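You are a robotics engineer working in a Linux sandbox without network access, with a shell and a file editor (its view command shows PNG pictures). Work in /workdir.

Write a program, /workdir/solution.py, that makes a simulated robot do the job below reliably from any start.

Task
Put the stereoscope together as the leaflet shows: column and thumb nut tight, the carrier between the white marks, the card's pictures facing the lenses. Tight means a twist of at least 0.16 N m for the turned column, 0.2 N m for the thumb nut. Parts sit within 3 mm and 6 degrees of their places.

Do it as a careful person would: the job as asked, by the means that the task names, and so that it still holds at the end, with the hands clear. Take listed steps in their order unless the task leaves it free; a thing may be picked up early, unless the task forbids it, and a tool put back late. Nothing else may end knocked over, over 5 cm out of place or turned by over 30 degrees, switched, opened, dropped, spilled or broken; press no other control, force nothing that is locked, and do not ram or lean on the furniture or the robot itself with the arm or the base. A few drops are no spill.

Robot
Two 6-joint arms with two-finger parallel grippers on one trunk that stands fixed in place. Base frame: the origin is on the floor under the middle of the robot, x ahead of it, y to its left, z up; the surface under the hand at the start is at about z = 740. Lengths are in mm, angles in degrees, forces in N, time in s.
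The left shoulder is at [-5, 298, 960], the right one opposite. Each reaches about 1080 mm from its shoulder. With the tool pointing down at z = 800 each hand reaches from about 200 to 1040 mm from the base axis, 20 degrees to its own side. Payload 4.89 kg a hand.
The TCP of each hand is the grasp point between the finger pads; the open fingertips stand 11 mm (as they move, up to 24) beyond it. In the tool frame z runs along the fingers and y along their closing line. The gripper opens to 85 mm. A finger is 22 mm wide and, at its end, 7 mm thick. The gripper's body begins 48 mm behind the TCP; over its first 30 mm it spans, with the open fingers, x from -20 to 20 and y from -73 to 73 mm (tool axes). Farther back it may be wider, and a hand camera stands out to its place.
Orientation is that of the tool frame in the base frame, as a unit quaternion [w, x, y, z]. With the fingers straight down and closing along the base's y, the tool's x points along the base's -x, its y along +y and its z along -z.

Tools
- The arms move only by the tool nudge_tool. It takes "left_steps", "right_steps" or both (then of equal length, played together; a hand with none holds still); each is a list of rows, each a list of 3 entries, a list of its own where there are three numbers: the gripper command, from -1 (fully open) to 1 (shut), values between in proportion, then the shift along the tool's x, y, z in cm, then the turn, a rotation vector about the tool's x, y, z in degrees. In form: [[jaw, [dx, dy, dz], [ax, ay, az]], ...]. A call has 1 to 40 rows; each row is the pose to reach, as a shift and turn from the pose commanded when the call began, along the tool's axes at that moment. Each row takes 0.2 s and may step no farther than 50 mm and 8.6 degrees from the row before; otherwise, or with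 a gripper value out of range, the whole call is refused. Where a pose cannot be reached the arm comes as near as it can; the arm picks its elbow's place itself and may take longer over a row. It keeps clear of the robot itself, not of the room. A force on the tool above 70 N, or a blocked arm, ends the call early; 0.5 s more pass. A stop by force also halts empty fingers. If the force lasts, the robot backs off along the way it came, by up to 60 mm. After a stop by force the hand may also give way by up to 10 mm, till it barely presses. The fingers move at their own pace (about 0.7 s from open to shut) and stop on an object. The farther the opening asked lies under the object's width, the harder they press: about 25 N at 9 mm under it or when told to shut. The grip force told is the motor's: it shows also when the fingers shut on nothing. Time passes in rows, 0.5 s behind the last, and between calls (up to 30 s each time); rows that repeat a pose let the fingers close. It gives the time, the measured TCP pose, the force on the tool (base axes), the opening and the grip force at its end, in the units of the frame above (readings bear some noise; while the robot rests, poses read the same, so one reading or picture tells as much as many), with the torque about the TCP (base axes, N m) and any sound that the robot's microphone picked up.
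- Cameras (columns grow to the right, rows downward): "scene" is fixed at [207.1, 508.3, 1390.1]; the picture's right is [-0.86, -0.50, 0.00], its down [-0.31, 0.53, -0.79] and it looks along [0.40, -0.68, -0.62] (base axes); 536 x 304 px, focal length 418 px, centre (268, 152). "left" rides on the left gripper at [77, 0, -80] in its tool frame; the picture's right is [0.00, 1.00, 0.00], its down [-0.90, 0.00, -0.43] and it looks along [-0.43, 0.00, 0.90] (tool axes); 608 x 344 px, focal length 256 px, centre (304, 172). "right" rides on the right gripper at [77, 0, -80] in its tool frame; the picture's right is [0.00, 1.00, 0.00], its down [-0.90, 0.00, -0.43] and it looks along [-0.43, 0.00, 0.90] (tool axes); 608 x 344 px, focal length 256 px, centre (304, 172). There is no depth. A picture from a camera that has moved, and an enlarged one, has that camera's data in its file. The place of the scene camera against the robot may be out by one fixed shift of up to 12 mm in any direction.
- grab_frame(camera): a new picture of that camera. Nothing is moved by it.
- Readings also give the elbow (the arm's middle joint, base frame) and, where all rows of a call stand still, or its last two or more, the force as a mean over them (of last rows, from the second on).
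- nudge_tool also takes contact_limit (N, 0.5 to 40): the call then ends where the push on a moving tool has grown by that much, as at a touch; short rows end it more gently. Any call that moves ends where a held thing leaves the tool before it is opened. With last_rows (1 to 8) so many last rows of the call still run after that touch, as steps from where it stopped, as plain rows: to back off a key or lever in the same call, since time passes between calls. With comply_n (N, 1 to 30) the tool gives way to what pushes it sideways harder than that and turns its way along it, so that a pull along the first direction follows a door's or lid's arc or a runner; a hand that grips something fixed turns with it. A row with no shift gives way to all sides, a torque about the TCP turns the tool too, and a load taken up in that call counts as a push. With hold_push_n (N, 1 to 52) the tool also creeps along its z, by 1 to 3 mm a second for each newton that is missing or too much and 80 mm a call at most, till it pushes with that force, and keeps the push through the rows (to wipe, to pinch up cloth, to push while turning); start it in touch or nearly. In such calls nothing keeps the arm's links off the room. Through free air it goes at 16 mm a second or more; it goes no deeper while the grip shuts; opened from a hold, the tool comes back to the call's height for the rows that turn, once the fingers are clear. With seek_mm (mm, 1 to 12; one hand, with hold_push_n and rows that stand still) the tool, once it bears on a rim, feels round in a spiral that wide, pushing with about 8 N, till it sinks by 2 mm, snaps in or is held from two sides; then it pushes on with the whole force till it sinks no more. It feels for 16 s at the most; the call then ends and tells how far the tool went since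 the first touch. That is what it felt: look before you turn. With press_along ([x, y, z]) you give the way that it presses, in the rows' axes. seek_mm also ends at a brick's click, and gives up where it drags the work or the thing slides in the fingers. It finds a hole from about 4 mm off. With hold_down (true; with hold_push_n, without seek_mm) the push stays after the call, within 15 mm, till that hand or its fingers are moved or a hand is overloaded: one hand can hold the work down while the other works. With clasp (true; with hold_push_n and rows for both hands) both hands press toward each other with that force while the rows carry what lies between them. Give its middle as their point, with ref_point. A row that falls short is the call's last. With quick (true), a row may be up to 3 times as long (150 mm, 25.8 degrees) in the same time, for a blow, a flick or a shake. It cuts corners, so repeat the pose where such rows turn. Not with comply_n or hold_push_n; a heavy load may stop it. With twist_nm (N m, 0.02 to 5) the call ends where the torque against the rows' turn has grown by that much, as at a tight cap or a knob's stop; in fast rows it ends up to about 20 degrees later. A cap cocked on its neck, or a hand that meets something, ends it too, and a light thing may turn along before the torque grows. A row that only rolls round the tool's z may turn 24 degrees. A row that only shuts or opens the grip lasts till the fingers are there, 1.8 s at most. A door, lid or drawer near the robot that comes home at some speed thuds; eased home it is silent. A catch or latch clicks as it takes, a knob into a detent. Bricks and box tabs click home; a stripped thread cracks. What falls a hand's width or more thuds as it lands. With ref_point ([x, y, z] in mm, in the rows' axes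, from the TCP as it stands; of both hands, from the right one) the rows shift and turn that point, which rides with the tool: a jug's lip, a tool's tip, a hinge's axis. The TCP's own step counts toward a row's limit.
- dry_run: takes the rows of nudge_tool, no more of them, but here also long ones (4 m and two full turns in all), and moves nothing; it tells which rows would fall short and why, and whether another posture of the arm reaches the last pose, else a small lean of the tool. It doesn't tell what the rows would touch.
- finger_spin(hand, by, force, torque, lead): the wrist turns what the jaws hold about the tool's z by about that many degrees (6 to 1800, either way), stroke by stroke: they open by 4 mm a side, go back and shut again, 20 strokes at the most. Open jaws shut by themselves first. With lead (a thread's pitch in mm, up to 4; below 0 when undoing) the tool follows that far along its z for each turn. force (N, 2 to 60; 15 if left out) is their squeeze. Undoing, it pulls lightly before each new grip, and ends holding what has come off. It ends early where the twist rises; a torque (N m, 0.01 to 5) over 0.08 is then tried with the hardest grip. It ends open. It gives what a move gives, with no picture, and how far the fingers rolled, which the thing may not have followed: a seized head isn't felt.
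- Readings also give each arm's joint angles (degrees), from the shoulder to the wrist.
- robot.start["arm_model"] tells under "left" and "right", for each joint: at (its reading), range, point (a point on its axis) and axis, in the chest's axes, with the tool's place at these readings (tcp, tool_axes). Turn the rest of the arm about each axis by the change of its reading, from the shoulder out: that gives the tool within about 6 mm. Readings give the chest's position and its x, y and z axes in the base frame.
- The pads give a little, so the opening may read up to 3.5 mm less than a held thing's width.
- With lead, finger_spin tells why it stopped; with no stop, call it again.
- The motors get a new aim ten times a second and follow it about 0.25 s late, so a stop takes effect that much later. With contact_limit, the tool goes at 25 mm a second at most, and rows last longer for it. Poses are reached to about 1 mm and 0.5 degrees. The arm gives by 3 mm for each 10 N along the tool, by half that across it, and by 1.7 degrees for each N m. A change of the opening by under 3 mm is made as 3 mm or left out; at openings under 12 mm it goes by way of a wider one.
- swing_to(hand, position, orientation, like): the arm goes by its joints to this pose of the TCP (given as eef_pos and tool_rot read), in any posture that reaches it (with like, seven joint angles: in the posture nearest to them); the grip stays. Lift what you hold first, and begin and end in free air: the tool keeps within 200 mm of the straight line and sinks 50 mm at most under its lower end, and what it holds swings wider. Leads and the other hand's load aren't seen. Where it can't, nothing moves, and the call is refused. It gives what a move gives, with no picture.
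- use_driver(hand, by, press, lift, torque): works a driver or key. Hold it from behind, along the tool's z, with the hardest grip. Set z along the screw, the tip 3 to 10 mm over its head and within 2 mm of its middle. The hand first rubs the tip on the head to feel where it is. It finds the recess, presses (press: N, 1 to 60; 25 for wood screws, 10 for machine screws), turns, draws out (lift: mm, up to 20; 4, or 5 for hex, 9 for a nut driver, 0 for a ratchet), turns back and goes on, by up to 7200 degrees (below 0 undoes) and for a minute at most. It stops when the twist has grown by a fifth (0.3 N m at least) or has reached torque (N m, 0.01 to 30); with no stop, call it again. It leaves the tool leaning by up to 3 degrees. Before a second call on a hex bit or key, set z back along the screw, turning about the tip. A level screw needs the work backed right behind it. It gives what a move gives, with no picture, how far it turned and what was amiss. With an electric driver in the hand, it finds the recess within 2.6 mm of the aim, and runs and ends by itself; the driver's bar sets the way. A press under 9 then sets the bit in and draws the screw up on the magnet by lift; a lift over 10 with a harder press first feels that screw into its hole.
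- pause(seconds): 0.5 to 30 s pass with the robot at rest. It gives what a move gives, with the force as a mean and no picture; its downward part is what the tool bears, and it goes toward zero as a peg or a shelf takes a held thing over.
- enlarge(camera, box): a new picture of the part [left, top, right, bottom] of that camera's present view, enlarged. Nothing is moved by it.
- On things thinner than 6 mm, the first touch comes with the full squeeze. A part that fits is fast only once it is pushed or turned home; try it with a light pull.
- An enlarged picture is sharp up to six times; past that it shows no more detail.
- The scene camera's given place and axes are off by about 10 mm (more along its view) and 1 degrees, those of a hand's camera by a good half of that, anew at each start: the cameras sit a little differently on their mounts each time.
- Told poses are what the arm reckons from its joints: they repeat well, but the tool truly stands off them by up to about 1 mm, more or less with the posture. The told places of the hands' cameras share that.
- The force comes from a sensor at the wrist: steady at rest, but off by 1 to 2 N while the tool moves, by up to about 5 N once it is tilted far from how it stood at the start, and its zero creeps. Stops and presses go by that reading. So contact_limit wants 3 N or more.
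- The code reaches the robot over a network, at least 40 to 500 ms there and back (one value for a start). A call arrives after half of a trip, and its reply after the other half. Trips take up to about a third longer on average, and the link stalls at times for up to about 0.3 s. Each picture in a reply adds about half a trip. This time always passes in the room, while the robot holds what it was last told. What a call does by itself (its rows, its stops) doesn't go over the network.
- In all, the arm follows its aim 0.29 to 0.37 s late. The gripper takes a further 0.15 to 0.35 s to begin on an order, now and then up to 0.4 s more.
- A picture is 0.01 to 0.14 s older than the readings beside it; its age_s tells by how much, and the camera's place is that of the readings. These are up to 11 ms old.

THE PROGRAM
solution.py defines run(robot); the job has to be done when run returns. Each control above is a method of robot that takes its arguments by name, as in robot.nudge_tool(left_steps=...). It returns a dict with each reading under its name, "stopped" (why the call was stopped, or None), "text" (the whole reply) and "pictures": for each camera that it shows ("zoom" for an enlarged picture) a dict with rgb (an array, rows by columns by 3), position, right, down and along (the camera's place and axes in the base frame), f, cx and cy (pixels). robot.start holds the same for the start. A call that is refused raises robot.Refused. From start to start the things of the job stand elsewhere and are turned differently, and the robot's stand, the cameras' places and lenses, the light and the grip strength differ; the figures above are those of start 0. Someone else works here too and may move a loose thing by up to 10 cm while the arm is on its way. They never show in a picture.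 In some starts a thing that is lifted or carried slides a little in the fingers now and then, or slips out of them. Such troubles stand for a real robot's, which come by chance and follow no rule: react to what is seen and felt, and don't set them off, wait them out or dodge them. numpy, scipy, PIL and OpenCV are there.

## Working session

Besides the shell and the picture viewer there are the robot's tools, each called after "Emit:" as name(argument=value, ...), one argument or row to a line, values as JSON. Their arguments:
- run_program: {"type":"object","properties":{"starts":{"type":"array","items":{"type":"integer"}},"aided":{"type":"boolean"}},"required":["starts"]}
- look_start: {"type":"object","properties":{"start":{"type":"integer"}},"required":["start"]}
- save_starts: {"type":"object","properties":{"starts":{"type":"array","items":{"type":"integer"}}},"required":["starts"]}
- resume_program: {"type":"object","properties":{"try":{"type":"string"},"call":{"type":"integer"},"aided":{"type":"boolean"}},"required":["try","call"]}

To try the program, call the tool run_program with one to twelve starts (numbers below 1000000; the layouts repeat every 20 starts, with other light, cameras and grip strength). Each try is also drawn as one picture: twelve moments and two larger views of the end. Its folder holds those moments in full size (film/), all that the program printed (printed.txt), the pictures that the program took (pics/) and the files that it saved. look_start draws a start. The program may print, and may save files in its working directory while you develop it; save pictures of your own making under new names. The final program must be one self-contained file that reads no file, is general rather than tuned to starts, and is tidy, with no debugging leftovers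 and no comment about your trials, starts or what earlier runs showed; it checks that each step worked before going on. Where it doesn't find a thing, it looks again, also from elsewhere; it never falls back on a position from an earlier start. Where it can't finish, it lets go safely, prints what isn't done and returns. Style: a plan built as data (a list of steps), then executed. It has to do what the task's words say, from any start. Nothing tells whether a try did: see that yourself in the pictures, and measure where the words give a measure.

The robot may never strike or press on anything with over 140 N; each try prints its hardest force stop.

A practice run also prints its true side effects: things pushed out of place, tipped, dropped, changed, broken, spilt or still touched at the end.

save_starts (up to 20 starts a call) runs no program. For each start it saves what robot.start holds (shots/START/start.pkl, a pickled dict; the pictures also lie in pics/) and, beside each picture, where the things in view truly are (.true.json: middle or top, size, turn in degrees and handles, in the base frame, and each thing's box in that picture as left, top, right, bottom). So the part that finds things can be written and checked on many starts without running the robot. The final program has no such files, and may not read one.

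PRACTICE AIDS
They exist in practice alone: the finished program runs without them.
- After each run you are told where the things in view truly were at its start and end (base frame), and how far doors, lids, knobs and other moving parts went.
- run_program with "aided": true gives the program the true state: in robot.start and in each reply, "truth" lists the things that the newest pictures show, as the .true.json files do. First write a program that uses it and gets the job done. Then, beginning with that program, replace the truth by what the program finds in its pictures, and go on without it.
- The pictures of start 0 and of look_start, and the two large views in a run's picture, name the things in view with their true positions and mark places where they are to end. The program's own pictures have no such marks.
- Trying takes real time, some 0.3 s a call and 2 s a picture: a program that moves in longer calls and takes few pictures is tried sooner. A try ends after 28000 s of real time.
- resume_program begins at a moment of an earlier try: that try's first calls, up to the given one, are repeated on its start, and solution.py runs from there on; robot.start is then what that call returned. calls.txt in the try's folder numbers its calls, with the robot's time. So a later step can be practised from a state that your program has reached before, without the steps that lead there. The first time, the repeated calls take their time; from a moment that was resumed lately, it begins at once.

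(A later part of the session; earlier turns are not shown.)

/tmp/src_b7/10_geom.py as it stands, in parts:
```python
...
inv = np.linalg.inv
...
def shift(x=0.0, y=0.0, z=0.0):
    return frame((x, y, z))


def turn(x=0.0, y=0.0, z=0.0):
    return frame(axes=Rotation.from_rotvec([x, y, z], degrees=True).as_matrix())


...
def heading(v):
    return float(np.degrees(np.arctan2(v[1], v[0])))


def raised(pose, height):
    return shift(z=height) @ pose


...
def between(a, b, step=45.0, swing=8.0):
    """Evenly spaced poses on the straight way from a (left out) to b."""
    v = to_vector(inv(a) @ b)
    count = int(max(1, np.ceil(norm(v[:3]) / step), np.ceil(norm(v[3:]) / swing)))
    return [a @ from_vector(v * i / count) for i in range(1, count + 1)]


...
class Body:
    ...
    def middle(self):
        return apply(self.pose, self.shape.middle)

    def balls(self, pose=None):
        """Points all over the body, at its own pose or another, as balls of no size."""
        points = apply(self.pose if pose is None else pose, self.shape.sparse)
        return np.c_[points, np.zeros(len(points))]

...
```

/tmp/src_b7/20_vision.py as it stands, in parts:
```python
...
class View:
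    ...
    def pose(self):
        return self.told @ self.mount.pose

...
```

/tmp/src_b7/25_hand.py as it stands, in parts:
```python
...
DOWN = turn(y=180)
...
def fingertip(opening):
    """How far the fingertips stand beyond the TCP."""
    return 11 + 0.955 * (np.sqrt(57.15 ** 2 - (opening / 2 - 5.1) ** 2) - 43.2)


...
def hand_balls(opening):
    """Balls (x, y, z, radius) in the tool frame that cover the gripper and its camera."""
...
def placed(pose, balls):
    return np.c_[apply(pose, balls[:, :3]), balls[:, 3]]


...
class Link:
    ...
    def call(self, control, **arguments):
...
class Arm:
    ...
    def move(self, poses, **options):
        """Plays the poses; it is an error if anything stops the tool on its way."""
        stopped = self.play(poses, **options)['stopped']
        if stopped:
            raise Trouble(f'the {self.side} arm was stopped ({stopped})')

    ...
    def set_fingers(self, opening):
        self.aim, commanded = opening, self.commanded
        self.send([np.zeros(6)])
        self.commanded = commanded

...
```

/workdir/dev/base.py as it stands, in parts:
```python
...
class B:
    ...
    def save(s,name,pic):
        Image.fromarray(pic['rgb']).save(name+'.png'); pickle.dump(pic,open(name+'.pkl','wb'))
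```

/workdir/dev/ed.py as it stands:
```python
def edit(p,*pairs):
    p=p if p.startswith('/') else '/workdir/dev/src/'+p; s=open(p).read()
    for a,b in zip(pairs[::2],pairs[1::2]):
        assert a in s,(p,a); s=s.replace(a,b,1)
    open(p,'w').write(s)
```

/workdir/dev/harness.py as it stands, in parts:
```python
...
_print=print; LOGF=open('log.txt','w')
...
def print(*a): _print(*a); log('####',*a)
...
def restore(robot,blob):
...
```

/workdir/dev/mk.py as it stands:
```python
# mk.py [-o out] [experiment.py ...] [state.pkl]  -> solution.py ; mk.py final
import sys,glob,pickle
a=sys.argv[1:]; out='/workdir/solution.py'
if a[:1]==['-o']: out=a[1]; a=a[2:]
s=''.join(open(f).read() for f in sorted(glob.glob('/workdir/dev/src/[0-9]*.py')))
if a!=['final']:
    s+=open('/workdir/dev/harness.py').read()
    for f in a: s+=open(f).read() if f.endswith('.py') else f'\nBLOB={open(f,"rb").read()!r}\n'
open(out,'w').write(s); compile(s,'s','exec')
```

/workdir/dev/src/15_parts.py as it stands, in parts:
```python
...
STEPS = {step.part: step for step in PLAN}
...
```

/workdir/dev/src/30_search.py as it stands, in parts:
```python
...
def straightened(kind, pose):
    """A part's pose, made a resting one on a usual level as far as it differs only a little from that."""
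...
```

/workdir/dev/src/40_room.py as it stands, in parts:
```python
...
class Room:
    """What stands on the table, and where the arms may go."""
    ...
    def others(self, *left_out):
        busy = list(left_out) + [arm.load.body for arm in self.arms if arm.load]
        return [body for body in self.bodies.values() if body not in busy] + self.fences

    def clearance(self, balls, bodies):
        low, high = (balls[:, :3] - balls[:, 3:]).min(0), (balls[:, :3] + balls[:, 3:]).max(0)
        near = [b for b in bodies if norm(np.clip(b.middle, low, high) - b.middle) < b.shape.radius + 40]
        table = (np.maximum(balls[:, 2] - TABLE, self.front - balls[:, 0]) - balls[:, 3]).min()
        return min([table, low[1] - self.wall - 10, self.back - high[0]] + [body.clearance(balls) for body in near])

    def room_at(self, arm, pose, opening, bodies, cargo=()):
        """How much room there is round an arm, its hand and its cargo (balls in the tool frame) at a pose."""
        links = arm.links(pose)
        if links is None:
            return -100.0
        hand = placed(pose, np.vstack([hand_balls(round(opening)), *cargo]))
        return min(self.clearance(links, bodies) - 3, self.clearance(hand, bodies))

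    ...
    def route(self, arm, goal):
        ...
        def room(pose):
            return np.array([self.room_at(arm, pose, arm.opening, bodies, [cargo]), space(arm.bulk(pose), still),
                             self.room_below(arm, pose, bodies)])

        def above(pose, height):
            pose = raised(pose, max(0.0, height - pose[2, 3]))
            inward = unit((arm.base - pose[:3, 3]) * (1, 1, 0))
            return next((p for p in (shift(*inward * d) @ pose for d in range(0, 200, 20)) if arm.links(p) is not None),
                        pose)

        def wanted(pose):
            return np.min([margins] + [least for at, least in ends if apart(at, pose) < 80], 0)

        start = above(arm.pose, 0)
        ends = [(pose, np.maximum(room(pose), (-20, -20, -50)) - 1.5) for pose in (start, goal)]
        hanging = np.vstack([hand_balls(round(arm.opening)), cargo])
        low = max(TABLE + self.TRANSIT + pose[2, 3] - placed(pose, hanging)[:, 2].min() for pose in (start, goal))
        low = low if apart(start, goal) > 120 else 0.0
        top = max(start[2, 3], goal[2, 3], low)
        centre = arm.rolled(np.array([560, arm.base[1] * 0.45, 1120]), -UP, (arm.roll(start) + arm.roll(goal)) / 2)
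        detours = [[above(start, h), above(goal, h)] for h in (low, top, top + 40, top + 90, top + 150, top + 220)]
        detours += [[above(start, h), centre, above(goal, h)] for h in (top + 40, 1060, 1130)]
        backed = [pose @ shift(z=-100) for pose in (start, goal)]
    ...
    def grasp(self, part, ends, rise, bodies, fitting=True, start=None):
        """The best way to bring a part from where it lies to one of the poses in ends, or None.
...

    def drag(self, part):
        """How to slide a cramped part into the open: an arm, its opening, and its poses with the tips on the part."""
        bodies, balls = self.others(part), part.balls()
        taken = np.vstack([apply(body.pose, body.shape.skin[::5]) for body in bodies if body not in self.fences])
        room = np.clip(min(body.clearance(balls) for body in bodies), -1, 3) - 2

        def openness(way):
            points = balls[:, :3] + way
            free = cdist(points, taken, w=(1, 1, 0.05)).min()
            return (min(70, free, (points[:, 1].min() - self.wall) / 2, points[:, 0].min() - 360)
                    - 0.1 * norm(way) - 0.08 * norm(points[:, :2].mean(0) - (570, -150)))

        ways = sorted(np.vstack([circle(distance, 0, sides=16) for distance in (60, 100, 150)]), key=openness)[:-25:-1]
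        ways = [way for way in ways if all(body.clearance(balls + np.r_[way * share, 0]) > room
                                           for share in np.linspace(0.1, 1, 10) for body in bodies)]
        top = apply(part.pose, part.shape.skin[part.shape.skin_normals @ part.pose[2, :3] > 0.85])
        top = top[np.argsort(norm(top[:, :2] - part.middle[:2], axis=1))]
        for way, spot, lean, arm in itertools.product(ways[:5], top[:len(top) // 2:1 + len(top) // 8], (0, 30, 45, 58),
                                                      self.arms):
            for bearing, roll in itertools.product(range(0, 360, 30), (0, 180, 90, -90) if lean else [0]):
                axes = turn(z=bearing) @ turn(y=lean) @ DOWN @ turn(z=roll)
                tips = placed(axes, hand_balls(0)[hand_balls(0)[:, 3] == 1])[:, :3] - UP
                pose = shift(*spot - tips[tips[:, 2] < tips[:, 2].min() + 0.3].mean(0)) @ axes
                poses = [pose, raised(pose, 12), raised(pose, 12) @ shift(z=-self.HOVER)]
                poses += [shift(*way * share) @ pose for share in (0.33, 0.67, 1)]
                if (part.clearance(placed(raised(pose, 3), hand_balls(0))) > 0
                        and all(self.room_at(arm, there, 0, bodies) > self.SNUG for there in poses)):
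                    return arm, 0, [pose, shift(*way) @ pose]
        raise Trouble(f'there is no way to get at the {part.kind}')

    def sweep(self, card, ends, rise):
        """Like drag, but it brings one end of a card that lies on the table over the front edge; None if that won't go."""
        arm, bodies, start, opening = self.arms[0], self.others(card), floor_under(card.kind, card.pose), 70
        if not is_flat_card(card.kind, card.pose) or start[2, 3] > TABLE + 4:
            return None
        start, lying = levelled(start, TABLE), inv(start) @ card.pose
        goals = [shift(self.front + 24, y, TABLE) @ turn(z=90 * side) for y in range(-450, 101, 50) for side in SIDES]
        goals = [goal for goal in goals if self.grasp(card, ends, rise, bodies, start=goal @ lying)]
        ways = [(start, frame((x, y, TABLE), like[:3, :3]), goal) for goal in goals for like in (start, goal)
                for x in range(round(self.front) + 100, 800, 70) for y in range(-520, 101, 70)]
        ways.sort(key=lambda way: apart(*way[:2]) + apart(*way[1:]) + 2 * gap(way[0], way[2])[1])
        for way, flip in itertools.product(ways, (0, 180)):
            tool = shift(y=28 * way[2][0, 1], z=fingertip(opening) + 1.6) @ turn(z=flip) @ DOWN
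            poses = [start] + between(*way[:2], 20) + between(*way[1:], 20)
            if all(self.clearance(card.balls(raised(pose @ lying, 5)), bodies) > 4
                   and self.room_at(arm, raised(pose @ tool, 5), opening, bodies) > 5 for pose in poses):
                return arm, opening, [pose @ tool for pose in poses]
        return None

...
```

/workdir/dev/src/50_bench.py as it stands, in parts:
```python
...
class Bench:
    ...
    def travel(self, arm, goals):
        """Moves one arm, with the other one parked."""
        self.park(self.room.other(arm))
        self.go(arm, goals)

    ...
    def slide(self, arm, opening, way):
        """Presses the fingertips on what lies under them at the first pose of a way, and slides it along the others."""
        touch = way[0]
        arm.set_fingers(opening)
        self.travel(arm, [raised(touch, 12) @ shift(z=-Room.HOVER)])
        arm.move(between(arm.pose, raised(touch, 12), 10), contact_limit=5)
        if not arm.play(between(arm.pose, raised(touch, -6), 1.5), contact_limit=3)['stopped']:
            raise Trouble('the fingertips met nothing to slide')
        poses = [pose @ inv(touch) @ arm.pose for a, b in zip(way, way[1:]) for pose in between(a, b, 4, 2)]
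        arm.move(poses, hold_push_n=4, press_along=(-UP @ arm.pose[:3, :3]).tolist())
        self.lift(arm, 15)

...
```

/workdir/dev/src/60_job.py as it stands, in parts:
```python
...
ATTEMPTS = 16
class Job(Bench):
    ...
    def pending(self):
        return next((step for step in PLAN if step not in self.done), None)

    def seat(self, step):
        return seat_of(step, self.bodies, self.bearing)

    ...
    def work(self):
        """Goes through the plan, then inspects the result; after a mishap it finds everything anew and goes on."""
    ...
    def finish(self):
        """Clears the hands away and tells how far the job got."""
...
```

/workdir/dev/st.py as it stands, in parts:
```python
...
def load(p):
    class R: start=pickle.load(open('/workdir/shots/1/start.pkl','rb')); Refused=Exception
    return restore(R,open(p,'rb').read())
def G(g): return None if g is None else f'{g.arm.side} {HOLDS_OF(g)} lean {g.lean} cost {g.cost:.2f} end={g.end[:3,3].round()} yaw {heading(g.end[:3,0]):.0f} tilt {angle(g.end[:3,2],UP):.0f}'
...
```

```bash
cd /workdir; cat > dev/e14.py <<'E'

def run(robot):
    b=restore(robot,BLOB); b.handled=b.pending.part; b.surveyed=False
    global ATTEMPTS; ATTEMPTS=7
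    try: b.work()
    finally: b.finish()
E
python3 dev/mk.py dev/e14.py runs/041_start146/state_402_trouble.pkl; sed -n 398,404p runs/041_start146/calls.txt | cut -c1-150
```

```text
398 884.1 s nudge_tool
399 884.3 s enlarge
400 886.7 s nudge_tool
401 888.2 s pause
402 890.3 s nudge_tool
403 891.4 s nudge_tool
404 895.0 s nudge_tool
```

Emit:
resume_program(
  try="041_start146",
  call=402,
  aided=true,
)

```text
start 146: the program ran to its end; ended at 1435 s after 188 calls; force stops 0; side effects: none; picture: runs/042_start146/film.png
truly, at the start (base frame, mm): iron foot middle [748.0, -240.0, 759.0], turned -156.0 degrees; slide rail middle [880.0, -245.0, 751.0], turned -90.0 degrees; eye hood middle [589.0, -85.0, 771.0], turned -68.0 degrees; lens board middle [959.0, 13.0, 777.0], turned -171.0 degrees; framed lens middle [774.0, -469.0, 779.0], turned 4.0 degrees; framed lens middle [780.0, -559.0, 779.0], turned 4.0 degrees; dividing fin middle [807.0, -11.0, 770.0], turned 67.0 degrees; card carrier middle [869.0, 38.0, 769.0], turned 5.0 degrees; stereo card middle [847.0, -510.0, 790.0], turned 4.0 degrees; turned column middle [681.0, -367.0, 799.0], turned -70.0 degrees; thumb nut middle [566.0, -444.0, 747.0], turned -96.0 degrees; new wheel middle [655.0, 275.0, 764.0], turned -90.0 degrees; peg board middle [730.0, 275.0, 752.0], turned -90.0 degrees; corroded wheel middle [805.0, 275.0, 764.0], turned -90.0 degrees
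truly, at the end (base frame, mm): iron foot middle [748.0, -240.0, 759.0], turned -157.0 degrees; slide rail middle [756.0, -235.0, 871.0], turned 29.0 degrees; eye hood middle [644.0, -298.0, 903.0], turned 27.0 degrees; lens board middle [673.0, -282.0, 909.0], turned -151.0 degrees; framed lens middle [659.0, -255.0, 925.0], turned 29.0 degrees; framed lens middle [688.0, -309.0, 925.0], turned 29.0 degrees; dividing fin middle [701.0, -266.0, 902.0], turned 30.0 degrees; card carrier middle [834.0, -191.0, 889.0], turned 29.0 degrees; stereo card middle [833.0, -190.0, 929.0], turned 30.0 degrees; turned column middle [748.0, -240.0, 825.0], turned 107.0 degrees; thumb nut middle [748.0, -240.0, 879.0], turned 52.0 degrees
The stereoscope is put together.
```

```bash
cd /workdir; grep -v "quick': True} pos=.*1099\|quick': True} pos=.*1100" runs/042_start146/log.txt | grep -v "examine\(#[0-9]*\)\? \(foot\|holder\|leaflet\)" | cut -c1-210 | grep -v "examine card n=8" | head -150
```

```text
    call403 t=891.5 r  {} pos=[822.8, -410.4, 970.6] F=[0.4, -0.2, -0.2] T=0.0 o=0.0  
  follow_rail: at=[ 749.2 -240.3  860. ] yaw=36.7 tilt=0.0 ERR=[ 2.2 -0.3  0. ] T37/0 cpu=6.5
    call420 t=943.1 r  {'quick': True} pos=[816.7, -434.4, 878.7] F=[0.3, -0.1, -0.2] T=0.02 o=0.0  
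    call422 t=946.4 r  {'quick': True} pos=[835.8, -428.6, 878.8] F=[-0.1, 0.0, -0.6] T=0.02 o=0.0  
    call424 t=948.9 r  {'quick': True} pos=[828.9, -426.8, 878.8] F=[0.7, 0.1, -0.4] T=0.03 o=0.0  
    call426 t=951.3 r  {'quick': True} pos=[822.4, -428.5, 879.4] F=[0.6, 0.0, -0.8] T=0.02 o=0.0  
  find_fallen: card e=0.67 c=0.74 at=[ 763.7 -489.3  758.1] yaw=-105.2 tilt=90.1 ERR=[ 0.  -0.3  1. ] T-169/90 cpu=22.2
  survey: wall -629.0 front 327.0 mount [ 0.21 -6.54 -0.94  0.02  0.05  0.19] cpu=43.4
===== card t 951.3 call 427
  stages: 0 [] cpu=5.4
  sweep: None 
  drag: right at [ 810. -484.  784.] z [-0.43 -0.25 -0.87] way [-147.12   29.26    0.  ] 
    call428 t=979.3 r  {} pos=[822.5, -428.5, 879.4] F=[0.6, 0.0, -0.7] T=0.02 o=0.0  
    call429 t=982.1 r  {'quick': True} pos=[840.0, -466.1, 856.4] F=[1.7, 0.7, -1.1] T=0.01 o=0.0  
    call430 t=985.8 r  {'contact_limit': 5} pos=[809.6, -484.0, 795.7] F=[1.5, 0.5, -0.6] T=0.01 o=0.0  
    call431 t=988.7 r  {'contact_limit': 3} pos=[809.5, -483.9, 784.0] F=[1.5, 0.5, 0.0] T=0.01 o=0.0 stopped in row 11 (right hand): the force on the tool changed by as much as was asked; the 
    call432 t=997.2 r  {'hold_push_n': 4} pos=[663.7, -454.7, 766.2] F=[5.1, 0.7, 4.6] T=0.02 o=0.0  
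    call433 t=998.7 r  {} pos=[663.6, -453.9, 781.0] F=[1.8, 0.3, -0.8] T=-0.02 o=0.0  
    call434 t=999.8 r  {} pos=[663.7, -453.9, 781.0] F=[1.7, 0.6, -0.8] T=-0.01 o=0.0  
    call435 t=1001.8 r  {} pos=[693.5, -435.9, 841.8] F=[1.7, 0.4, -1.2] T=-0.01 o=0.0  
    call436 t=1003.0 r  {} pos=[693.4, -436.0, 841.7] F=[1.7, 0.5, -1.2] T=0.0 o=0.0  
  follow_rail: at=[ 748.2 -240.9  860. ] yaw=36.8 tilt=0.0 ERR=[ 1.2 -0.9  0. ] T37/0 cpu=5.6
    call453 t=1049.3 r  {'quick': True} pos=[620.0, -432.5, 952.5] F=[0.3, 0.0, -0.3] T=0.04 o=0.0  
    call455 t=1053.0 r  {'quick': True} pos=[702.5, -431.6, 952.5] F=[0.3, 0.0, -0.3] T=0.01 o=0.0  
    call457 t=1056.3 r  {'quick': True} pos=[637.6, -414.6, 952.2] F=[0.4, -0.3, -0.2] T=0.02 o=0.0  
    call459 t=1059.2 r  {'quick': True} pos=[554.0, -455.8, 924.8] F=[0.4, -1.3, -0.2] T=0.08 o=0.0  
  find_fallen: card e=0.80 c=0.66 at=[ 793.  -474.   770.6] yaw=4.5 tilt=107.9 ERR=[-0.2  0.1  1.9] T-176/108 cpu=15.1
  survey: wall -629.0 front 327.0 mount [ 0.21 -6.54 -0.94  0.02  0.05  0.19] cpu=32.5
===== card t 1059.2 call 460
  stages: 0 [] cpu=4.8
  sweep: None 
  drag: right at [ 752. -476.  783.] z [-0.43 -0.25 -0.87] way [-98.08  19.51   0.  ] 
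    call461 t=1079.7 r  {} pos=[554.0, -455.8, 924.7] F=[0.3, -1.5, 0.0] T=0.09 o=0.0  
    call462 t=1082.7 r  {'quick': True} pos=[783.1, -458.0, 855.4] F=[1.7, 0.6, -0.4] T=0.01 o=0.0  
    call463 t=1086.3 r  {'contact_limit': 5} pos=[751.7, -476.2, 794.5] F=[1.9, 0.7, -0.1] T=0.02 o=0.0  
    call464 t=1089.3 r  {'contact_limit': 3} pos=[751.9, -476.5, 782.1] F=[1.0, 0.7, 1.1] T=0.03 o=0.0 stopped in row 12 (right hand): the force on the tool changed by as much as was asked; the 
    call465 t=1095.2 r  {'hold_push_n': 4} pos=[654.9, -456.2, 766.4] F=[4.2, 0.1, 3.1] T=-0.01 o=0.0  
    call466 t=1096.7 r  {} pos=[655.2, -455.4, 781.9] F=[2.0, 0.5, -0.9] T=-0.03 o=0.0  
    call467 t=1097.7 r  {} pos=[655.2, -455.4, 781.7] F=[1.9, 0.5, -1.0] T=-0.02 o=0.0  
    call468 t=1099.8 r  {} pos=[685.5, -437.0, 841.9] F=[2.0, 0.6, -0.9] T=-0.03 o=0.0  
    call469 t=1100.9 r  {} pos=[685.5, -437.2, 841.8] F=[2.0, 0.7, -0.8] T=-0.01 o=0.0  
  follow_rail: at=[ 748.2 -240.9  860. ] yaw=36.8 tilt=0.0 ERR=[ 1.2 -1.   0. ] T37/0 cpu=6.3
    call486 t=1151.3 r  {'quick': True} pos=[645.2, -446.0, 879.4] F=[0.5, -0.2, 0.0] T=0.03 o=0.0  
    call488 t=1155.2 r  {'quick': True} pos=[693.9, -433.5, 951.6] F=[0.3, -0.2, -0.4] T=0.01 o=0.0  
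    call490 t=1159.5 r  {'quick': True} pos=[545.4, -457.1, 924.2] F=[0.0, -1.7, 0.0] T=0.09 o=0.0  
    call492 t=1161.9 r  {'quick': True} pos=[611.3, -432.8, 952.3] F=[0.5, -0.3, -0.6] T=0.02 o=0.0  
  find_fallen: card e=0.78 c=0.66 at=[ 705.3 -479.3  743.4] yaw=-175.7 tilt=73.2 ERR=[-0.2 -0.4  2.2] T-176/107 cpu=16.0
  survey: wall -629.0 front 327.0 mount [ 0.21 -6.54 -0.94  0.02  0.05  0.19] cpu=35.8
===== card t 1161.9 call 493
  stages: 0 [] cpu=3.8
  sweep: None 
  drag: right at [ 749. -475.  782.] z [-0.43 -0.25 -0.87] way [-98.08  19.51   0.  ] 
    call494 t=1182.0 r  {} pos=[611.2, -432.8, 952.4] F=[0.5, -0.4, -0.6] T=0.02 o=0.0  
    call495 t=1184.8 r  {'quick': True} pos=[780.0, -457.6, 854.8] F=[1.8, 0.8, -0.7] T=0.04 o=0.0  
    call496 t=1188.4 r  {'contact_limit': 5} pos=[749.4, -475.2, 794.5] F=[1.9, 0.7, -0.4] T=0.01 o=0.0  
    call497 t=1191.5 r  {'contact_limit': 3} pos=[749.7, -475.5, 781.6] F=[1.7, 0.6, 1.0] T=-0.01 o=0.0 stopped in row 12 (right hand): the force on the tool changed by as much as was asked; the 
    call498 t=1197.6 r  {'hold_push_n': 4} pos=[651.9, -456.3, 768.1] F=[3.8, 0.3, 4.8] T=-0.02 o=0.0  
    call499 t=1199.0 r  {} pos=[651.3, -456.4, 782.0] F=[2.3, 0.7, -0.9] T=-0.03 o=0.0  
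    call500 t=1200.1 r  {} pos=[651.3, -456.4, 781.9] F=[1.9, 0.7, -1.2] T=-0.02 o=0.0  
    call501 t=1202.2 r  {} pos=[682.0, -438.7, 842.7] F=[1.8, 0.8, -0.7] T=0.0 o=0.0  
    call502 t=1203.3 r  {} pos=[682.1, -438.8, 842.7] F=[1.8, 0.9, -0.7] T=0.0 o=0.0  
  follow_rail: at=[ 748.2 -240.8  860. ] yaw=36.7 tilt=0.0 ERR=[ 1.2 -0.8  0. ] T37/0 cpu=6.1
  find_fallen: card e=0.84 c=0.74 at=[ 729.6 -461.1  742.8] yaw=-97.2 tilt=90.0 ERR=[ 1.2 -0.3  1.8] T34/90 
  survey: wall -629.0 front 327.0 mount [ 0.21 -6.54 -0.94  0.02  0.05  0.19] cpu=15.3
===== card t 1229.4 call 518
  stages: 0 [] cpu=6.0
  sweep: front 327.0 [(683.0, -436.0, -176), (622.0, -409.0, 179), (572.0, -358.0, 159), (520.0, -310.0, 140), (466.0, -265.0, 120), (409.0, -221.0, 100), (379.0, -200.0, 90)] cpu=3.9
    call519 t=1255.8 r  {} pos=[450.1, 60.1, 1100.0] F=[0.6, -0.4, -0.8] T=0.0 o=70.0  
    call520 t=1261.3 r  {'quick': True} pos=[682.5, -435.6, 837.9] F=[0.6, -0.2, 0.0] T=0.02 o=70.0  
    call521 t=1265.0 r  {'contact_limit': 5} pos=[683.1, -435.9, 769.2] F=[0.7, 0.0, 0.2] T=0.01 o=70.0  
    call522 t=1267.8 r  {'contact_limit': 3} pos=[683.0, -435.9, 758.4] F=[0.9, -0.4, 0.4] T=0.03 o=70.4 stopped in row 10 (right hand): the force on the tool changed by as much as was asked; the 
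    call523 t=1276.7 r  {'hold_push_n': 4} pos=[571.5, -358.0, 758.2] F=[1.3, -1.7, 3.3] T=0.02 o=70.8  
    call524 t=1285.6 r  {'hold_push_n': 4} pos=[466.3, -264.0, 757.9] F=[1.6, -1.3, 2.9] T=0.06 o=70.4  
    call525 t=1292.5 r  {'hold_push_n': 4} pos=[379.6, -199.5, 758.1] F=[1.8, -1.1, 2.9] T=0.06 o=70.4  
    call526 t=1294.0 r  {} pos=[378.8, -199.5, 773.7] F=[0.5, -0.1, -0.8] T=0.02 o=70.0  
    call527 t=1295.0 r  {} pos=[378.9, -199.5, 773.7] F=[0.6, -0.1, -0.9] T=0.02 o=70.0  
    call528 t=1297.1 r  {} pos=[378.7, -199.4, 844.1] F=[0.5, 0.1, -0.5] T=0.02 o=70.0  
    call529 t=1299.2 r  {} pos=[378.7, -199.4, 844.1] F=[0.6, 0.1, -0.7] T=0.01 o=0.0  
  follow_rail: at=[ 749.3 -240.2  860. ] yaw=29.2 tilt=0.0 ERR=[ 2.  -0.4  0. ] T29/0 cpu=7.2
  find_fallen: card e=0.77 c=0.56 at=[ 349.1 -260.4  743.5] yaw=-93.8 tilt=90.7 ERR=[ 1.1 -1.   2. ] T-178/90 
  survey: wall -629.0 front 327.0 mount [ 0.21 -6.54 -0.94  0.02  0.05  0.19] cpu=15.6
===== card t 1323.7 call 545
    call546 t=1342.3 r  {'quick': True} pos=[828.3, -185.0, 997.1] F=[0.2, 0.0, -0.2] T=0.0 o=0.0  
    call548 t=1345.5 r  {'quick': True} pos=[846.8, -180.6, 996.6] F=[0.3, -0.1, -0.6] T=0.02 o=0.0  
  confirm#87 carrier n=2 0.62 last=0.62 d=[-1.7 -0.2  0.1  0.5 -0.3  0.3] at=[ 835.  -192.8  860.1] yaw=29.3 tilt=0.6 ERR=[-0.  -1.1  0.1] T29/0
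    call550 t=1351.4 r  {'quick': True} pos=[360.2, -210.3, 851.5] F=[0.5, -0.2, -0.3] T=0.02 o=0.0  
  examine#88 card n=1 e=0.90 c=0.52 facing=0.78 d=[ 0.6 -0.8  1.1 -0.3 -0.2  0.5] at=[ 348.3 -259.4  741.4] yaw=31.7 tilt=90.2 ERR=[0.5 0.  0.3] T-178/90
    call552 t=1355.6 r  {'quick': True} pos=[289.9, -126.9, 794.9] F=[1.5, -1.6, 0.2] T=-0.13 o=0.0  
    call553 t=1357.2 r  {} pos=[289.9, -126.9, 795.0] F=[1.8, -1.6, 0.2] T=-0.16 o=34.0  
  confirm#89 card n=2 0.78 last=0.70 d=[-0.   0.1  0.1  0.  -0.  -0.5] at=[ 348.3 -259.3  741.4] yaw=107.4 tilt=90.3 ERR=[0.6 0.1 0.2] T-178/90
    call555 t=1362.7 r  {'contact_limit': 5} pos=[293.6, -180.4, 750.5] F=[1.5, -1.2, -0.1] T=-0.14 o=34.0  
    call556 t=1364.4 r  {} pos=[293.4, -180.5, 750.4] F=[1.4, -1.6, -0.2] T=-0.13 o=34.0  
    call557 t=1366.1 r  {} pos=[293.3, -180.8, 750.1] F=[1.6, -1.5, -0.1] T=-0.13 o=34.0  
  confirm#90 card n=3 0.80 last=0.82 d=[-0.   0.  -0.   0.   0.1  0. ] at=[ 348.3 -259.3  741.4] yaw=109.8 tilt=90.2 ERR=[0.6 0.1 0.2] T-178/90
    call559 t=1368.0 r pause {'seconds': 0.8} pos=[293.3, -180.8, 750.1] F=[1.6, -1.6, 0.0] T=-0.13 o=34.0  
  weigh: 0.07 
    call560 t=1371.5 r  {'contact_limit': 5} pos=[294.7, -191.8, 799.6] F=[1.1, -1.5, -0.3] T=-0.07 o=34.0  
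    call561 t=1373.2 r  {} pos=[294.6, -191.9, 800.3] F=[1.2, -2.1, 1.3] T=-0.11 o=2.4  
  take: right (0, -50, 78) reach 10 lean 0 cost 4.74 opening 2.4 share 0.50 TRUE-in-tool=[-50.9  -1.8  52.5] est=[-49.5   0.   47.8] T-86/53 est-86/50 
    call563 t=1376.0 r  {} pos=[294.5, -191.6, 848.1] F=[1.5, -1.7, -0.5] T=-0.13 o=2.0  
    call564 t=1377.5 r pause {'seconds': 0.8} pos=[294.5, -191.6, 848.0] F=[1.3, -1.7, -0.7] T=-0.12 o=2.0  
  weigh: 0.68 
    call565 t=1386.6 r  {'quick': False} pos=[813.2, -217.9, 1039.6] F=[0.4, -0.5, -0.5] T=0.03 o=2.0  
  grip#91 card share=0.50/0.50 change=[ 0.  0.  0.  0. -0.  0.] seen-grip=[ 1.4 -0.   0.1  0.  -1.1 -0. ] TRUE-in-tool=[-51.5   0.1  52.6] est=[-49.5   0.   47.8] T29/2 est29/0
    call567 t=1390.4 r  {'quick': False, 'contact_limit': 6} pos=[859.1, -237.0, 1024.1] F=[0.7, -0.5, -0.4] T=0.03 o=2.0  
  confirm#92 carrier n=3 0.62 last=0.66 d=[ 0.1  0.1  0.3  0.4 -0.4  0.2] at=[ 835.  -192.6  860.3] yaw=29.4 tilt=0.6 ERR=[-0.  -0.9  0.3] T29/0
    call569 t=1392.9 r  {'contact_limit': 5} pos=[859.5, -236.4, 1015.8] F=[0.3, -0.3, -0.3] T=0.03 o=2.0  
    call570 t=1394.6 r  {} pos=[859.5, -236.2, 1014.7] F=[0.3, -0.2, -0.5] T=0.03 o=2.0  
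    call571 t=1396.3 r  {} pos=[859.3, -236.1, 1015.7] F=[0.5, -0.3, -0.8] T=0.01 o=2.0  
    call572 t=1401.4 r  {'contact_limit': 3.5} pos=[860.2, -236.5, 981.9] F=[0.9, -0.6, 0.1] T=0.01 o=2.0 stopped in row 22 (right hand): the force on the tool changed by as much as was asked; the 
  lower: 5.5 [ 0.3 -1.2  5.5 -0.1 -0.1  0.1] 
    call573 t=1402.9 r  {} pos=[858.9, -235.6, 981.7] F=[0.3, -0.3, -0.5] T=0.03 o=34.0  
    call574 t=1404.9 r  {} pos=[858.0, -234.6, 1051.4] F=[0.2, -0.3, -1.1] T=0.02 o=34.0  
  examine#93 card n=1 e=0.72 c=0.57 facing=0.00 d=[-0.2 -0.4  0.1 -0.  -0.   0.3] at=[ 835.1 -193.1  884.1] yaw=29.8 tilt=0.0 ERR=[ 2.  -3.1 -0.4] T30/0
  examine#94 card n=1 e=0.75 c=0.57 facing=0.00 d=[-0.5 -0.5  2.9 -0.9 -0.   0.2] at=[ 835.8 -194.2  892.4] yaw=29.7 tilt=1.0 ERR=[ 2.3 -3.6  7.9] T30/0
  fits: card True [-0.2 -0.4  0.  -0.  -0.   0.3] 
===== inspect t 1404.9 call 575
    call576 t=1407.8 r  {'quick': True} pos=[685.6, -304.2, 1019.2] F=[0.8, -0.3, -0.7] T=0.02 o=34.0  
    call578 t=1411.4 r  {'quick': True} pos=[668.0, -299.2, 1018.9] F=[0.5, -0.2, -0.4] T=0.02 o=34.0  
    call580 t=1414.2 r  {'quick': True} pos=[827.1, -199.5, 1025.9] F=[0.1, -0.6, -0.4] T=0.02 o=34.0  
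    call582 t=1417.3 r  {'quick': True} pos=[845.6, -204.4, 1026.6] F=[0.2, -0.3, -0.6] T=0.01 o=34.0  
    call584 t=1420.5 r  {'quick': True} pos=[790.0, -216.9, 1027.4] F=[0.1, -1.5, -0.6] T=0.08 o=34.0  
  confirm#95 rail n=5 0.79 last=0.70 d=[-1.7  0.5  1.1  0.3 -0.   0.1] at=[ 747.6 -240.6  861.1] yaw=29.3 tilt=0.3 ERR=[ 0.3 -0.8  1.1] T29/0
  examine#96 hood n=5 e=0.66 c=0.68 d=[-0.1 -0.5  0.8 -0.3 -0.4 -2.6] at=[ 644.8 -298.8  872.8] yaw=26.7 tilt=0.5 ERR=[ 0.6 -0.8  0.5] T27/0
  examine#97 hood n=5 e=0.67 c=0.69 d=[-2.7 -1.1  0.9 -0.9 -0.6 -2.4] at=[ 645.2 -299.   872.9] yaw=26.7 tilt=1.1 ERR=[ 0.7 -0.8  0.6] T27/0
    call586 t=1425.3 r  {'quick': True} pos=[635.3, -291.6, 1013.4] F=[0.6, -0.5, -0.4] T=0.02 o=34.0  
    call588 t=1429.0 r  {'quick': True} pos=[646.7, -312.0, 1013.9] F=[0.1, -0.2, -0.5] T=0.01 o=34.0  
  examine#98 hood n=2 e=0.80 c=0.63 d=[ 0.   0.2  0.2 -0.1 -0.1 -2.5] at=[ 644.6 -298.2  872.2] yaw=26.8 tilt=0.2 ERR=[ 0.5 -0.2 -0.1] T27/0
  examine#99 hood n=2 e=0.80 c=0.63 d=[-2.8 -0.2  0.2 -0.2 -0.1 -2.4] at=[ 644.6 -298.3  872.2] yaw=26.8 tilt=0.3 ERR=[ 0.5 -0.2 -0.1] T27/0
  fits: hood True [ 0.   0.2  0.   0.  -0.  -2.5] 
  examine#100 board n=5 e=0.76 c=0.49 d=[-0.   0.   0.1  0.2  0.1 -0.2] at=[ 673.4 -282.2  872.1] yaw=29.1 tilt=0.2 ERR=[ 0.5 -0.3  0.1] T-151/0
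  examine#101 board n=5 e=0.76 c=0.49 d=[-2.1  0.   0.1  0.2  0.1 -0.3] at=[ 673.4 -282.2  872.1] yaw=29.1 tilt=0.3 ERR=[ 0.5 -0.3  0.1] T-151/0
  fits: board True [-0.   0.   0.   0.  -0.  -0.2] 
  examine#102 lens n=5 e=0.79 c=0.63 d=[ 0.1 -0.7  0.1  0.1  0.   0.1] at=[ 658.7 -255.7  892.1] yaw=29.2 tilt=0.1 ERR=[-0.3 -0.7  0.1] T29/0
  examine#103 lens n=5 e=0.79 c=0.62 d=[-1.4  0.1  0.1  0.2 -0.8 -0.6] at=[ 659.4 -255.2  892.1] yaw=28.5 tilt=0.8 ERR=[ 0.  -0.5  0.1] T29/0
  fits: lens 1 True [ 0.1 -0.7 -0.   0.   0.   0.1] 
  examine#104 lens n=5 e=0.80 c=0.46 d=[-0.5  0.3  0.   0.   0.1 -0.2] at=[ 687.8 -309.3  892. ] yaw=28.9 tilt=0.1 ERR=[-0.1 -0.3  0. ] T29/0
  examine#105 lens n=5 e=0.80 c=0.46 d=[-1.6 -0.2  0.1 -0.3 -0.6 -0.9] at=[ 688.6 -309.2  892.1] yaw=28.7 tilt=0.7 ERR=[ 0.2 -0.2  0.1] T29/0
  fits: lens 2 True [-0.5  0.3  0.   0.   0.  -0.2] 
  examine#106 fin n=5 e=0.71 c=0.54 d=[-0.2  0.   0.3  0.4 -0.4  0.8] at=[ 701.1 -266.7  872.3] yaw=30.1 tilt=0.5 ERR=[ 0.  -0.9  0.3] T30/0
  examine#107 fin n=5 e=0.72 c=0.53 d=[-4.   0.2  0.5  0.5 -0.8  0.3] at=[ 701.3 -266.5  872.5] yaw=30.1 tilt=1.0 ERR=[ 0.1 -1.   0.5] T30/0
  fits: fin True [-0.2  0.   0.   0.  -0.   0.8] 
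  examine#108 carrier n=5 e=0.66 c=0.51 d=[ 0.   0.3  1.4 -0.1 -0.5 -0. ] at=[ 834.6 -191.4  861.4] yaw=29.3 tilt=0.5 ERR=[ 0.4 -0.5  1.4] T29/0
  examine#109 carrier n=5 e=0.66 c=0.50 d=[ 0.3  1.2  1.4 -0.1 -0.7 -0.2] at=[ 834.7 -191.4  861.4] yaw=29.3 tilt=0.7 ERR=[ 0.3 -0.5  1.4] T29/0
  fits: carrier True [ 0.   0.3  0.   0.  -0.  -0. ] 
  examine#110 card n=5 e=0.81 c=0.56 facing=1.90 d=[-0.   1.2  0.4  0.1 -0.5  0.4] at=[ 834.  -190.4  884.4] yaw=29.6 tilt=0.5 ERR=[ 0.7 -0.6 -0.1] T30/0
  examine#111 card n=5 e=0.81 c=0.56 facing=1.91 d=[ 0.4  2.8  0.4  0.1 -0.5 -0.1] at=[ 834.  -190.4  884.4] yaw=29.6 tilt=0.5 ERR=[ 0.7 -0.7 -0.1] T30/0
  fits: card True [-0.   1.2  0.   0.  -0.   0.4] 
    call590 t=1435.0 r  {'quick': True} pos=[380.1, -340.1, 1129.7] F=[0.3, -0.6, -0.8] T=0.01 o=34.0  
#### The stereoscope is put together.
```

View /workdir/runs/042_start146/film.png

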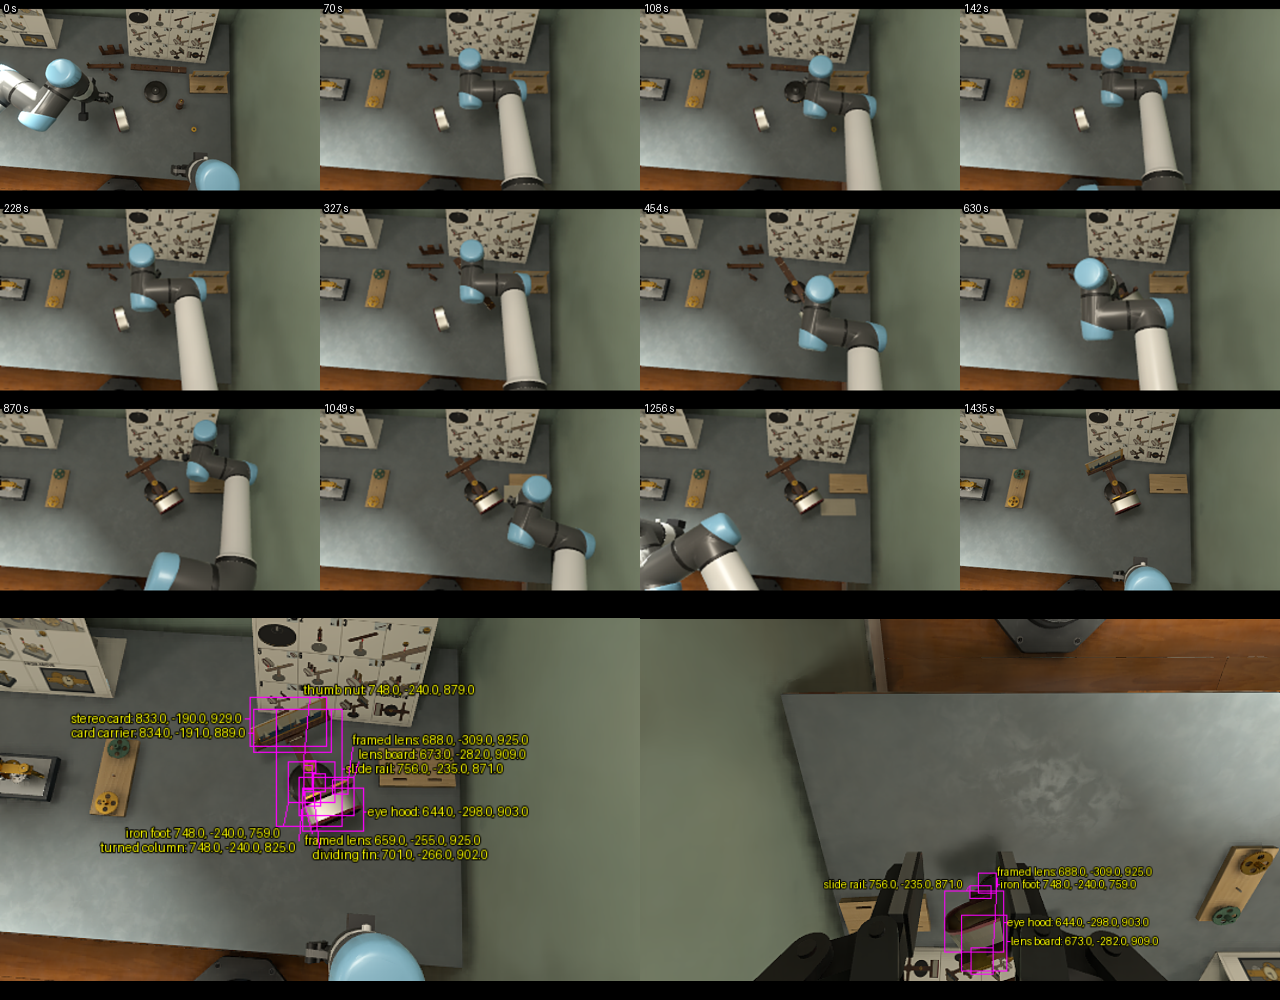

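```bash
cd /workdir; wc -l runs/042_start146/calls.txt; sed -n 516,530p runs/042_start146/calls.txt; ls runs/042_start146/*.pkl; cat > dev/e15.py <<'E'

def run(robot):
    b=restore(robot,BLOB); arm=b.right; st=STEPS['card']; part=b.bodies['card']
    def peek(label):
        r=b.link.call('enlarge',camera='scene',box=[230,10,450,135])
        t={x['name']:x for x in r['truth']}
        Image.fromarray(r['pictures']['zoom']['rgb']).save(f'peek_{label}.png')
        print(label, arm.pose[:3,3].round(), round(heading(arm.pose[:3,0])), [(k,t[k]['yaw']) for k in ('slide rail','eye hood') if k in t], round(b.room.room_at(arm,arm.pose,70,[b.bodies[k] for k in ('hood','board','rail')]),1), b.link.readings['right_wrist_force'])
    _,opening,way=b.room.sweep(part,[b.seat(st)],st.rise)
    touch=way[0]; arm.set_fingers(opening); peek('a')
    b.travel(arm,[raised(touch,12)@shift(z=-Room.HOVER)]); peek('b')
    arm.move(between(arm.pose,raised(touch,3),10),contact_limit=5); peek('c')
    for i,p in enumerate(way[1:9]):
        arm.move(between(arm.pose,raised(p,3),4,2)); peek(str(i))
E
python3 dev/mk.py dev/e15.py runs/042_start146/state_518_card.pkl
```

```text
590 runs/042_start146/calls.txt
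516 1226.8 s grab_frame
517 1229.4 s nudge_tool
518 1229.6 s grab_frame
519 1255.8 s nudge_tool
520 1261.3 s nudge_tool
521 1265.0 s nudge_tool
522 1267.8 s nudge_tool
523 1276.7 s nudge_tool
524 1285.6 s nudge_tool
525 1292.5 s nudge_tool
526 1294.0 s nudge_tool
527 1295.0 s nudge_tool
528 1297.1 s nudge_tool
529 1299.2 s nudge_tool
530 1301.9 s nudge_tool
runs/042_start146/state_427_card.pkl
runs/042_start146/state_460_card.pkl
runs/042_start146/state_493_card.pkl
runs/042_start146/state_518_card.pkl
runs/042_start146/state_545_card.pkl
runs/042_start146/state_575_inspect.pkl
runs/042_start146/tcps.pkl
```

Emit:
resume_program(
  try="042_start146",
  call=518,
  aided=true,
)

```text
start 146: the program ran to its end; ended at 1265 s after 22 calls; force stops 0; side effects: none; picture: runs/043_start146/film.png
truly, at the start (base frame, mm): iron foot middle [748.0, -240.0, 759.0], turned -156.0 degrees; slide rail middle [880.0, -245.0, 751.0], turned -90.0 degrees; eye hood middle [589.0, -85.0, 771.0], turned -68.0 degrees; lens board middle [959.0, 13.0, 777.0], turned -171.0 degrees; framed lens middle [774.0, -469.0, 779.0], turned 4.0 degrees; framed lens middle [780.0, -559.0, 779.0], turned 4.0 degrees; dividing fin middle [807.0, -11.0, 770.0], turned 67.0 degrees; card carrier middle [869.0, 38.0, 769.0], turned 5.0 degrees; stereo card middle [847.0, -510.0, 790.0], turned 4.0 degrees; turned column middle [681.0, -367.0, 799.0], turned -70.0 degrees; thumb nut middle [566.0, -444.0, 747.0], turned -96.0 degrees; new wheel middle [655.0, 275.0, 764.0], turned -90.0 degrees; peg board middle [730.0, 275.0, 752.0], turned -90.0 degrees; corroded wheel middle [805.0, 275.0, 764.0], turned -90.0 degrees
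truly, at the end (base frame, mm): iron foot middle [748.0, -239.0, 759.0], turned -158.0 degrees; slide rail middle [756.0, -235.0, 871.0], turned 28.0 degrees; eye hood middle [524.0, -438.0, 771.0], turned 34.0 degrees; lens board middle [672.0, -279.0, 909.0], turned -150.0 degrees; framed lens middle [656.0, -252.0, 925.0], turned 30.0 degrees; framed lens middle [687.0, -305.0, 925.0], turned 30.0 degrees; dividing fin middle [700.0, -264.0, 902.0], turned 28.0 degrees; card carrier middle [835.0, -194.0, 889.0], turned 28.0 degrees; stereo card middle [684.0, -464.0, 741.0], turned 34.0 degrees; turned column middle [748.0, -239.0, 825.0], turned 106.0 degrees; thumb nut middle [748.0, -239.0, 879.0], turned 51.0 degrees; slotted holder middle [811.0, -512.0, 748.0], turned -86.0 degrees
a [ 450.   60. 1100.] 180 [('slide rail', 37.0), ('eye hood', 37.0)] 209.1 [0.6, -0.2, -0.7]
b [ 682. -435.  836.] -176 [('slide rail', 28.0), ('eye hood', 34.0)] -7.0 [0.8, 0.0, -0.1]
c [ 683. -436.  761.] -176 [('slide rail', 28.0), ('eye hood', 16.0)] 4.1 [0.5, 0.0, -0.2]
0 [ 667. -432.  760.] -176 [('slide rail', 28.0), ('eye hood', 16.0)] 4.0 [0.7, -0.2, -0.7]
1 [ 651. -426.  761.] -176 [('slide rail', 28.0), ('eye hood', 16.0)] 4.8 [0.4, -0.6, -0.3]
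2 [ 635. -422.  760.] -176 [('slide rail', 28.0), ('eye hood', 16.0)] 4.1 [0.4, 0.0, -0.4]
3 [ 622. -409.  761.] 179 [('slide rail', 28.0), ('eye hood', 16.0)] 4.4 [0.9, -0.6, -0.5]
4 [ 610. -396.  760.] 174 [('slide rail', 28.0), ('eye hood', 16.0)] 4.0 [0.7, -0.4, 0.2]
5 [ 596. -383.  761.] 169 [('slide rail', 28.0), ('eye hood', 16.0)] 4.5 [0.6, -0.1, -0.1]
6 [ 584. -370.  761.] 164 [('slide rail', 28.0), ('eye hood', 23.0)] 4.5 [0.9, -0.2, -0.6]
7 [ 572. -358.  760.] 159 [('slide rail', 28.0), ('eye hood', 34.0)] 4.2 [0.9, -0.6, -0.4]
```

```bash
cd /workdir; python3 - <<'E'
exec(open('dev/ed.py').read())
edit('40_room.py',
"""        start = above(arm.pose, 0)
""","""        if room(goal)[0] < -2:
            return None
        start = above(arm.pose, 0)
""",
"""    def drag(self, part):
""",'''    def can_slide(self, arm, opening, poses, bodies):
        """Whether a hand can come down on the first of the poses, go through them all and draw back from the last."""
        hovers = [raised(pose, 13) @ shift(z=-self.HOVER * share) for pose in (poses[0], poses[-1]) for share in (0, 0.5, 1)]
        return (all(self.room_at(arm, pose, opening, bodies) > 5 for pose in hovers)
                and all(self.room_at(arm, pose, opening, bodies) > self.SNUG for pose in poses))

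    def drag(self, part):
''',
"""                poses = [pose, raised(pose, 12), raised(pose, 12) @ shift(z=-self.HOVER)]
                poses += [shift(*way * share) @ pose for share in (0.33, 0.67, 1)]
                if (part.clearance(placed(raised(pose, 3), hand_balls(0))) > 0
                        and all(self.room_at(arm, there, 0, bodies) > self.SNUG for there in poses)):
                    return arm, 0, [pose, shift(*way) @ pose]
""","""                poses = [pose] + between(pose, shift(*way) @ pose, 20)
                if part.clearance(placed(raised(pose, 3), hand_balls(0))) > 0 and self.can_slide(arm, 0, poses, bodies):
                    return arm, 0, [poses[0], poses[-1]]
""",
"""            tool = shift(y=28 * way[2][0, 1], z=fingertip(opening) + 1.6) @ turn(z=flip) @ DOWN
            poses = [start] + between(*way[:2], 20) + between(*way[1:], 20)
            if all(self.clearance(card.balls(raised(pose @ lying, 5)), bodies) > 4
                   and self.room_at(arm, raised(pose @ tool, 5), opening, bodies) > 5 for pose in poses):
                return arm, opening, [pose @ tool for pose in poses]
""","""            tool = shift(y=28 * way[2][0, 1], z=fingertip(opening) + 2) @ turn(z=flip) @ DOWN
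            poses = [start] + between(*way[:2], 20) + between(*way[1:], 20)
            if (self.can_slide(arm, opening, [pose @ tool for pose in poses], bodies)
                    and all(self.clearance(card.balls(raised(pose @ lying, 5)), bodies) > 4 for pose in poses)):
                return arm, opening, [pose @ tool for pose in way]
""")
edit('50_bench.py',
"arm.move(poses, hold_push_n=4,","arm.move([arm.pose] * 2 + poses, hold_push_n=6,")
E
cat > /tmp/a.py <<'E'
exec(open('/workdir/dev/st.py').read())
log=_print
for r,n in (('042',427),('042',460),('042',518),('041',576),('041',601),('041',801)):
    j=load(f'/workdir/runs/{r}_start146/state_{n}_card.pkl'); R=j.room; part=j.bodies['card']; R.front=326.
    part.pose=straightened('card',part.pose); st=STEPS['card']; j.bearing=heading(j.bodies['rail'].pose[:3,0])
    _print(part.middle.round(2)); t=time.time()
    r=R.sweep(part,[j.seat(st)],st.rise) or R.drag(part); _print(time.time()-t)
    part.pose=r[2][-1]@inv(r[2][0])@part.pose
    _print(G(R.grasp(part,[j.seat(st)],st.rise,R.others(part))))
E
python3 /tmp/a.py
```

```text
[ 808.02 -485.29  758.01]
  sweep: None 
  drag: right at [ 813. -482.  783.] z [-0.43 -0.25 -0.87] way [-147.12   29.26    0.  ] 
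0.4197242259979248
None
[ 750.78 -476.88  756.94]
  sweep: None 
  drag: right at [ 748. -476.  783.] z [ 0.43 -0.25 -0.87] way [-98.08  19.51  -0.  ] 
0.44495606422424316
None
[ 685.24 -464.34  740.8 ]
  sweep: None cpu=12.9
  drag: right at [ 700. -443.  766.] z [ 0.  0. -1.] way [-147.12   29.26    0.  ] 
13.777349948883057
None
[ 714.33 -481.36  740.8 ]
  sweep: None cpu=25.4
  drag: right at [ 727. -460.  767.] z [ 0.5  -0.   -0.87] way [-147.12   29.26    0.  ] 
26.59039855003357
None
[ 568.49 -452.12  740.8 ]
  sweep: front 326.0 [(567.0, -424.0, -177), (378.0, -200.0, 90)] cpu=2.7
2.7265617847442627
right ((0, -50, 78), 10) lean 0 cost 4.79 end=[ 829. -181.  884.] yaw 37 tilt 0
[540.34 -92.11 740.8 ]
  sweep: front 326.0 [(542.0, -120.0, -177), (378.0, -100.0, -90)] 
1.7427380084991455
right ((0, -50, 78), 10) lean 0 cost 4.75 end=[ 828. -181.  884.] yaw 37 tilt 0
```

```bash
cd /workdir; python3 dev/mk.py dev/e14.py runs/040_start133/state_690_trouble.pkl
```

```text
(no output)
```

Emit:
resume_program(
  try="040_start133",
  call=690,
  aided=true,
)

```text
start 133: the program ran to its end; ended at 2459 s after 199 calls; force stops 0; side effects: none; picture: runs/044_start133/film.png
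truly, at the start (base frame, mm): iron foot middle [616.0, -187.0, 759.0], turned -32.0 degrees; slide rail middle [879.0, -254.0, 751.0], turned -93.0 degrees; eye hood middle [523.0, 9.0, 771.0], turned -147.0 degrees; lens board middle [668.0, 162.0, 777.0], turned -73.0 degrees; framed lens middle [746.0, -388.0, 779.0], turned -6.0 degrees; framed lens middle [736.0, -477.0, 779.0], turned -6.0 degrees; dividing fin middle [778.0, -82.0, 770.0], turned 24.0 degrees; card carrier middle [744.0, 38.0, 769.0], turned 108.0 degrees; stereo card middle [811.0, -441.0, 790.0], turned -6.0 degrees; turned column middle [603.0, -309.0, 799.0], turned -90.0 degrees; thumb nut middle [609.0, -413.0, 747.0], turned -115.0 degrees; new wheel middle [655.0, 325.0, 764.0], turned -90.0 degrees; peg board middle [730.0, 325.0, 752.0], turned -90.0 degrees; corroded wheel middle [805.0, 325.0, 764.0], turned -90.0 degrees; slotted holder middle [776.0, -437.0, 748.0], turned -96.0 degrees
truly, at the end (base frame, mm): iron foot middle [616.0, -187.0, 759.0], turned -33.0 degrees; slide rail middle [627.0, -187.0, 871.0], turned -4.0 degrees; eye hood middle [498.0, -178.0, 903.0], turned -5.0 degrees; lens board middle [532.0, -181.0, 909.0], turned -5.0 degrees; framed lens middle [529.0, -212.0, 925.0], turned -5.0 degrees; framed lens middle [535.0, -151.0, 925.0], turned -5.0 degrees; dividing fin middle [563.0, -183.0, 902.0], turned -4.0 degrees; card carrier middle [716.0, -193.0, 889.0], turned 176.0 degrees; stereo card middle [380.0, -202.0, 741.0], turned 173.0 degrees; turned column middle [616.0, -187.0, 825.0], turned 99.0 degrees; thumb nut middle [616.0, -187.0, 879.0], turned 55.0 degrees
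card: the left arm fell short
card: the left arm fell short
card: the left arm fell short
Not done: card
```

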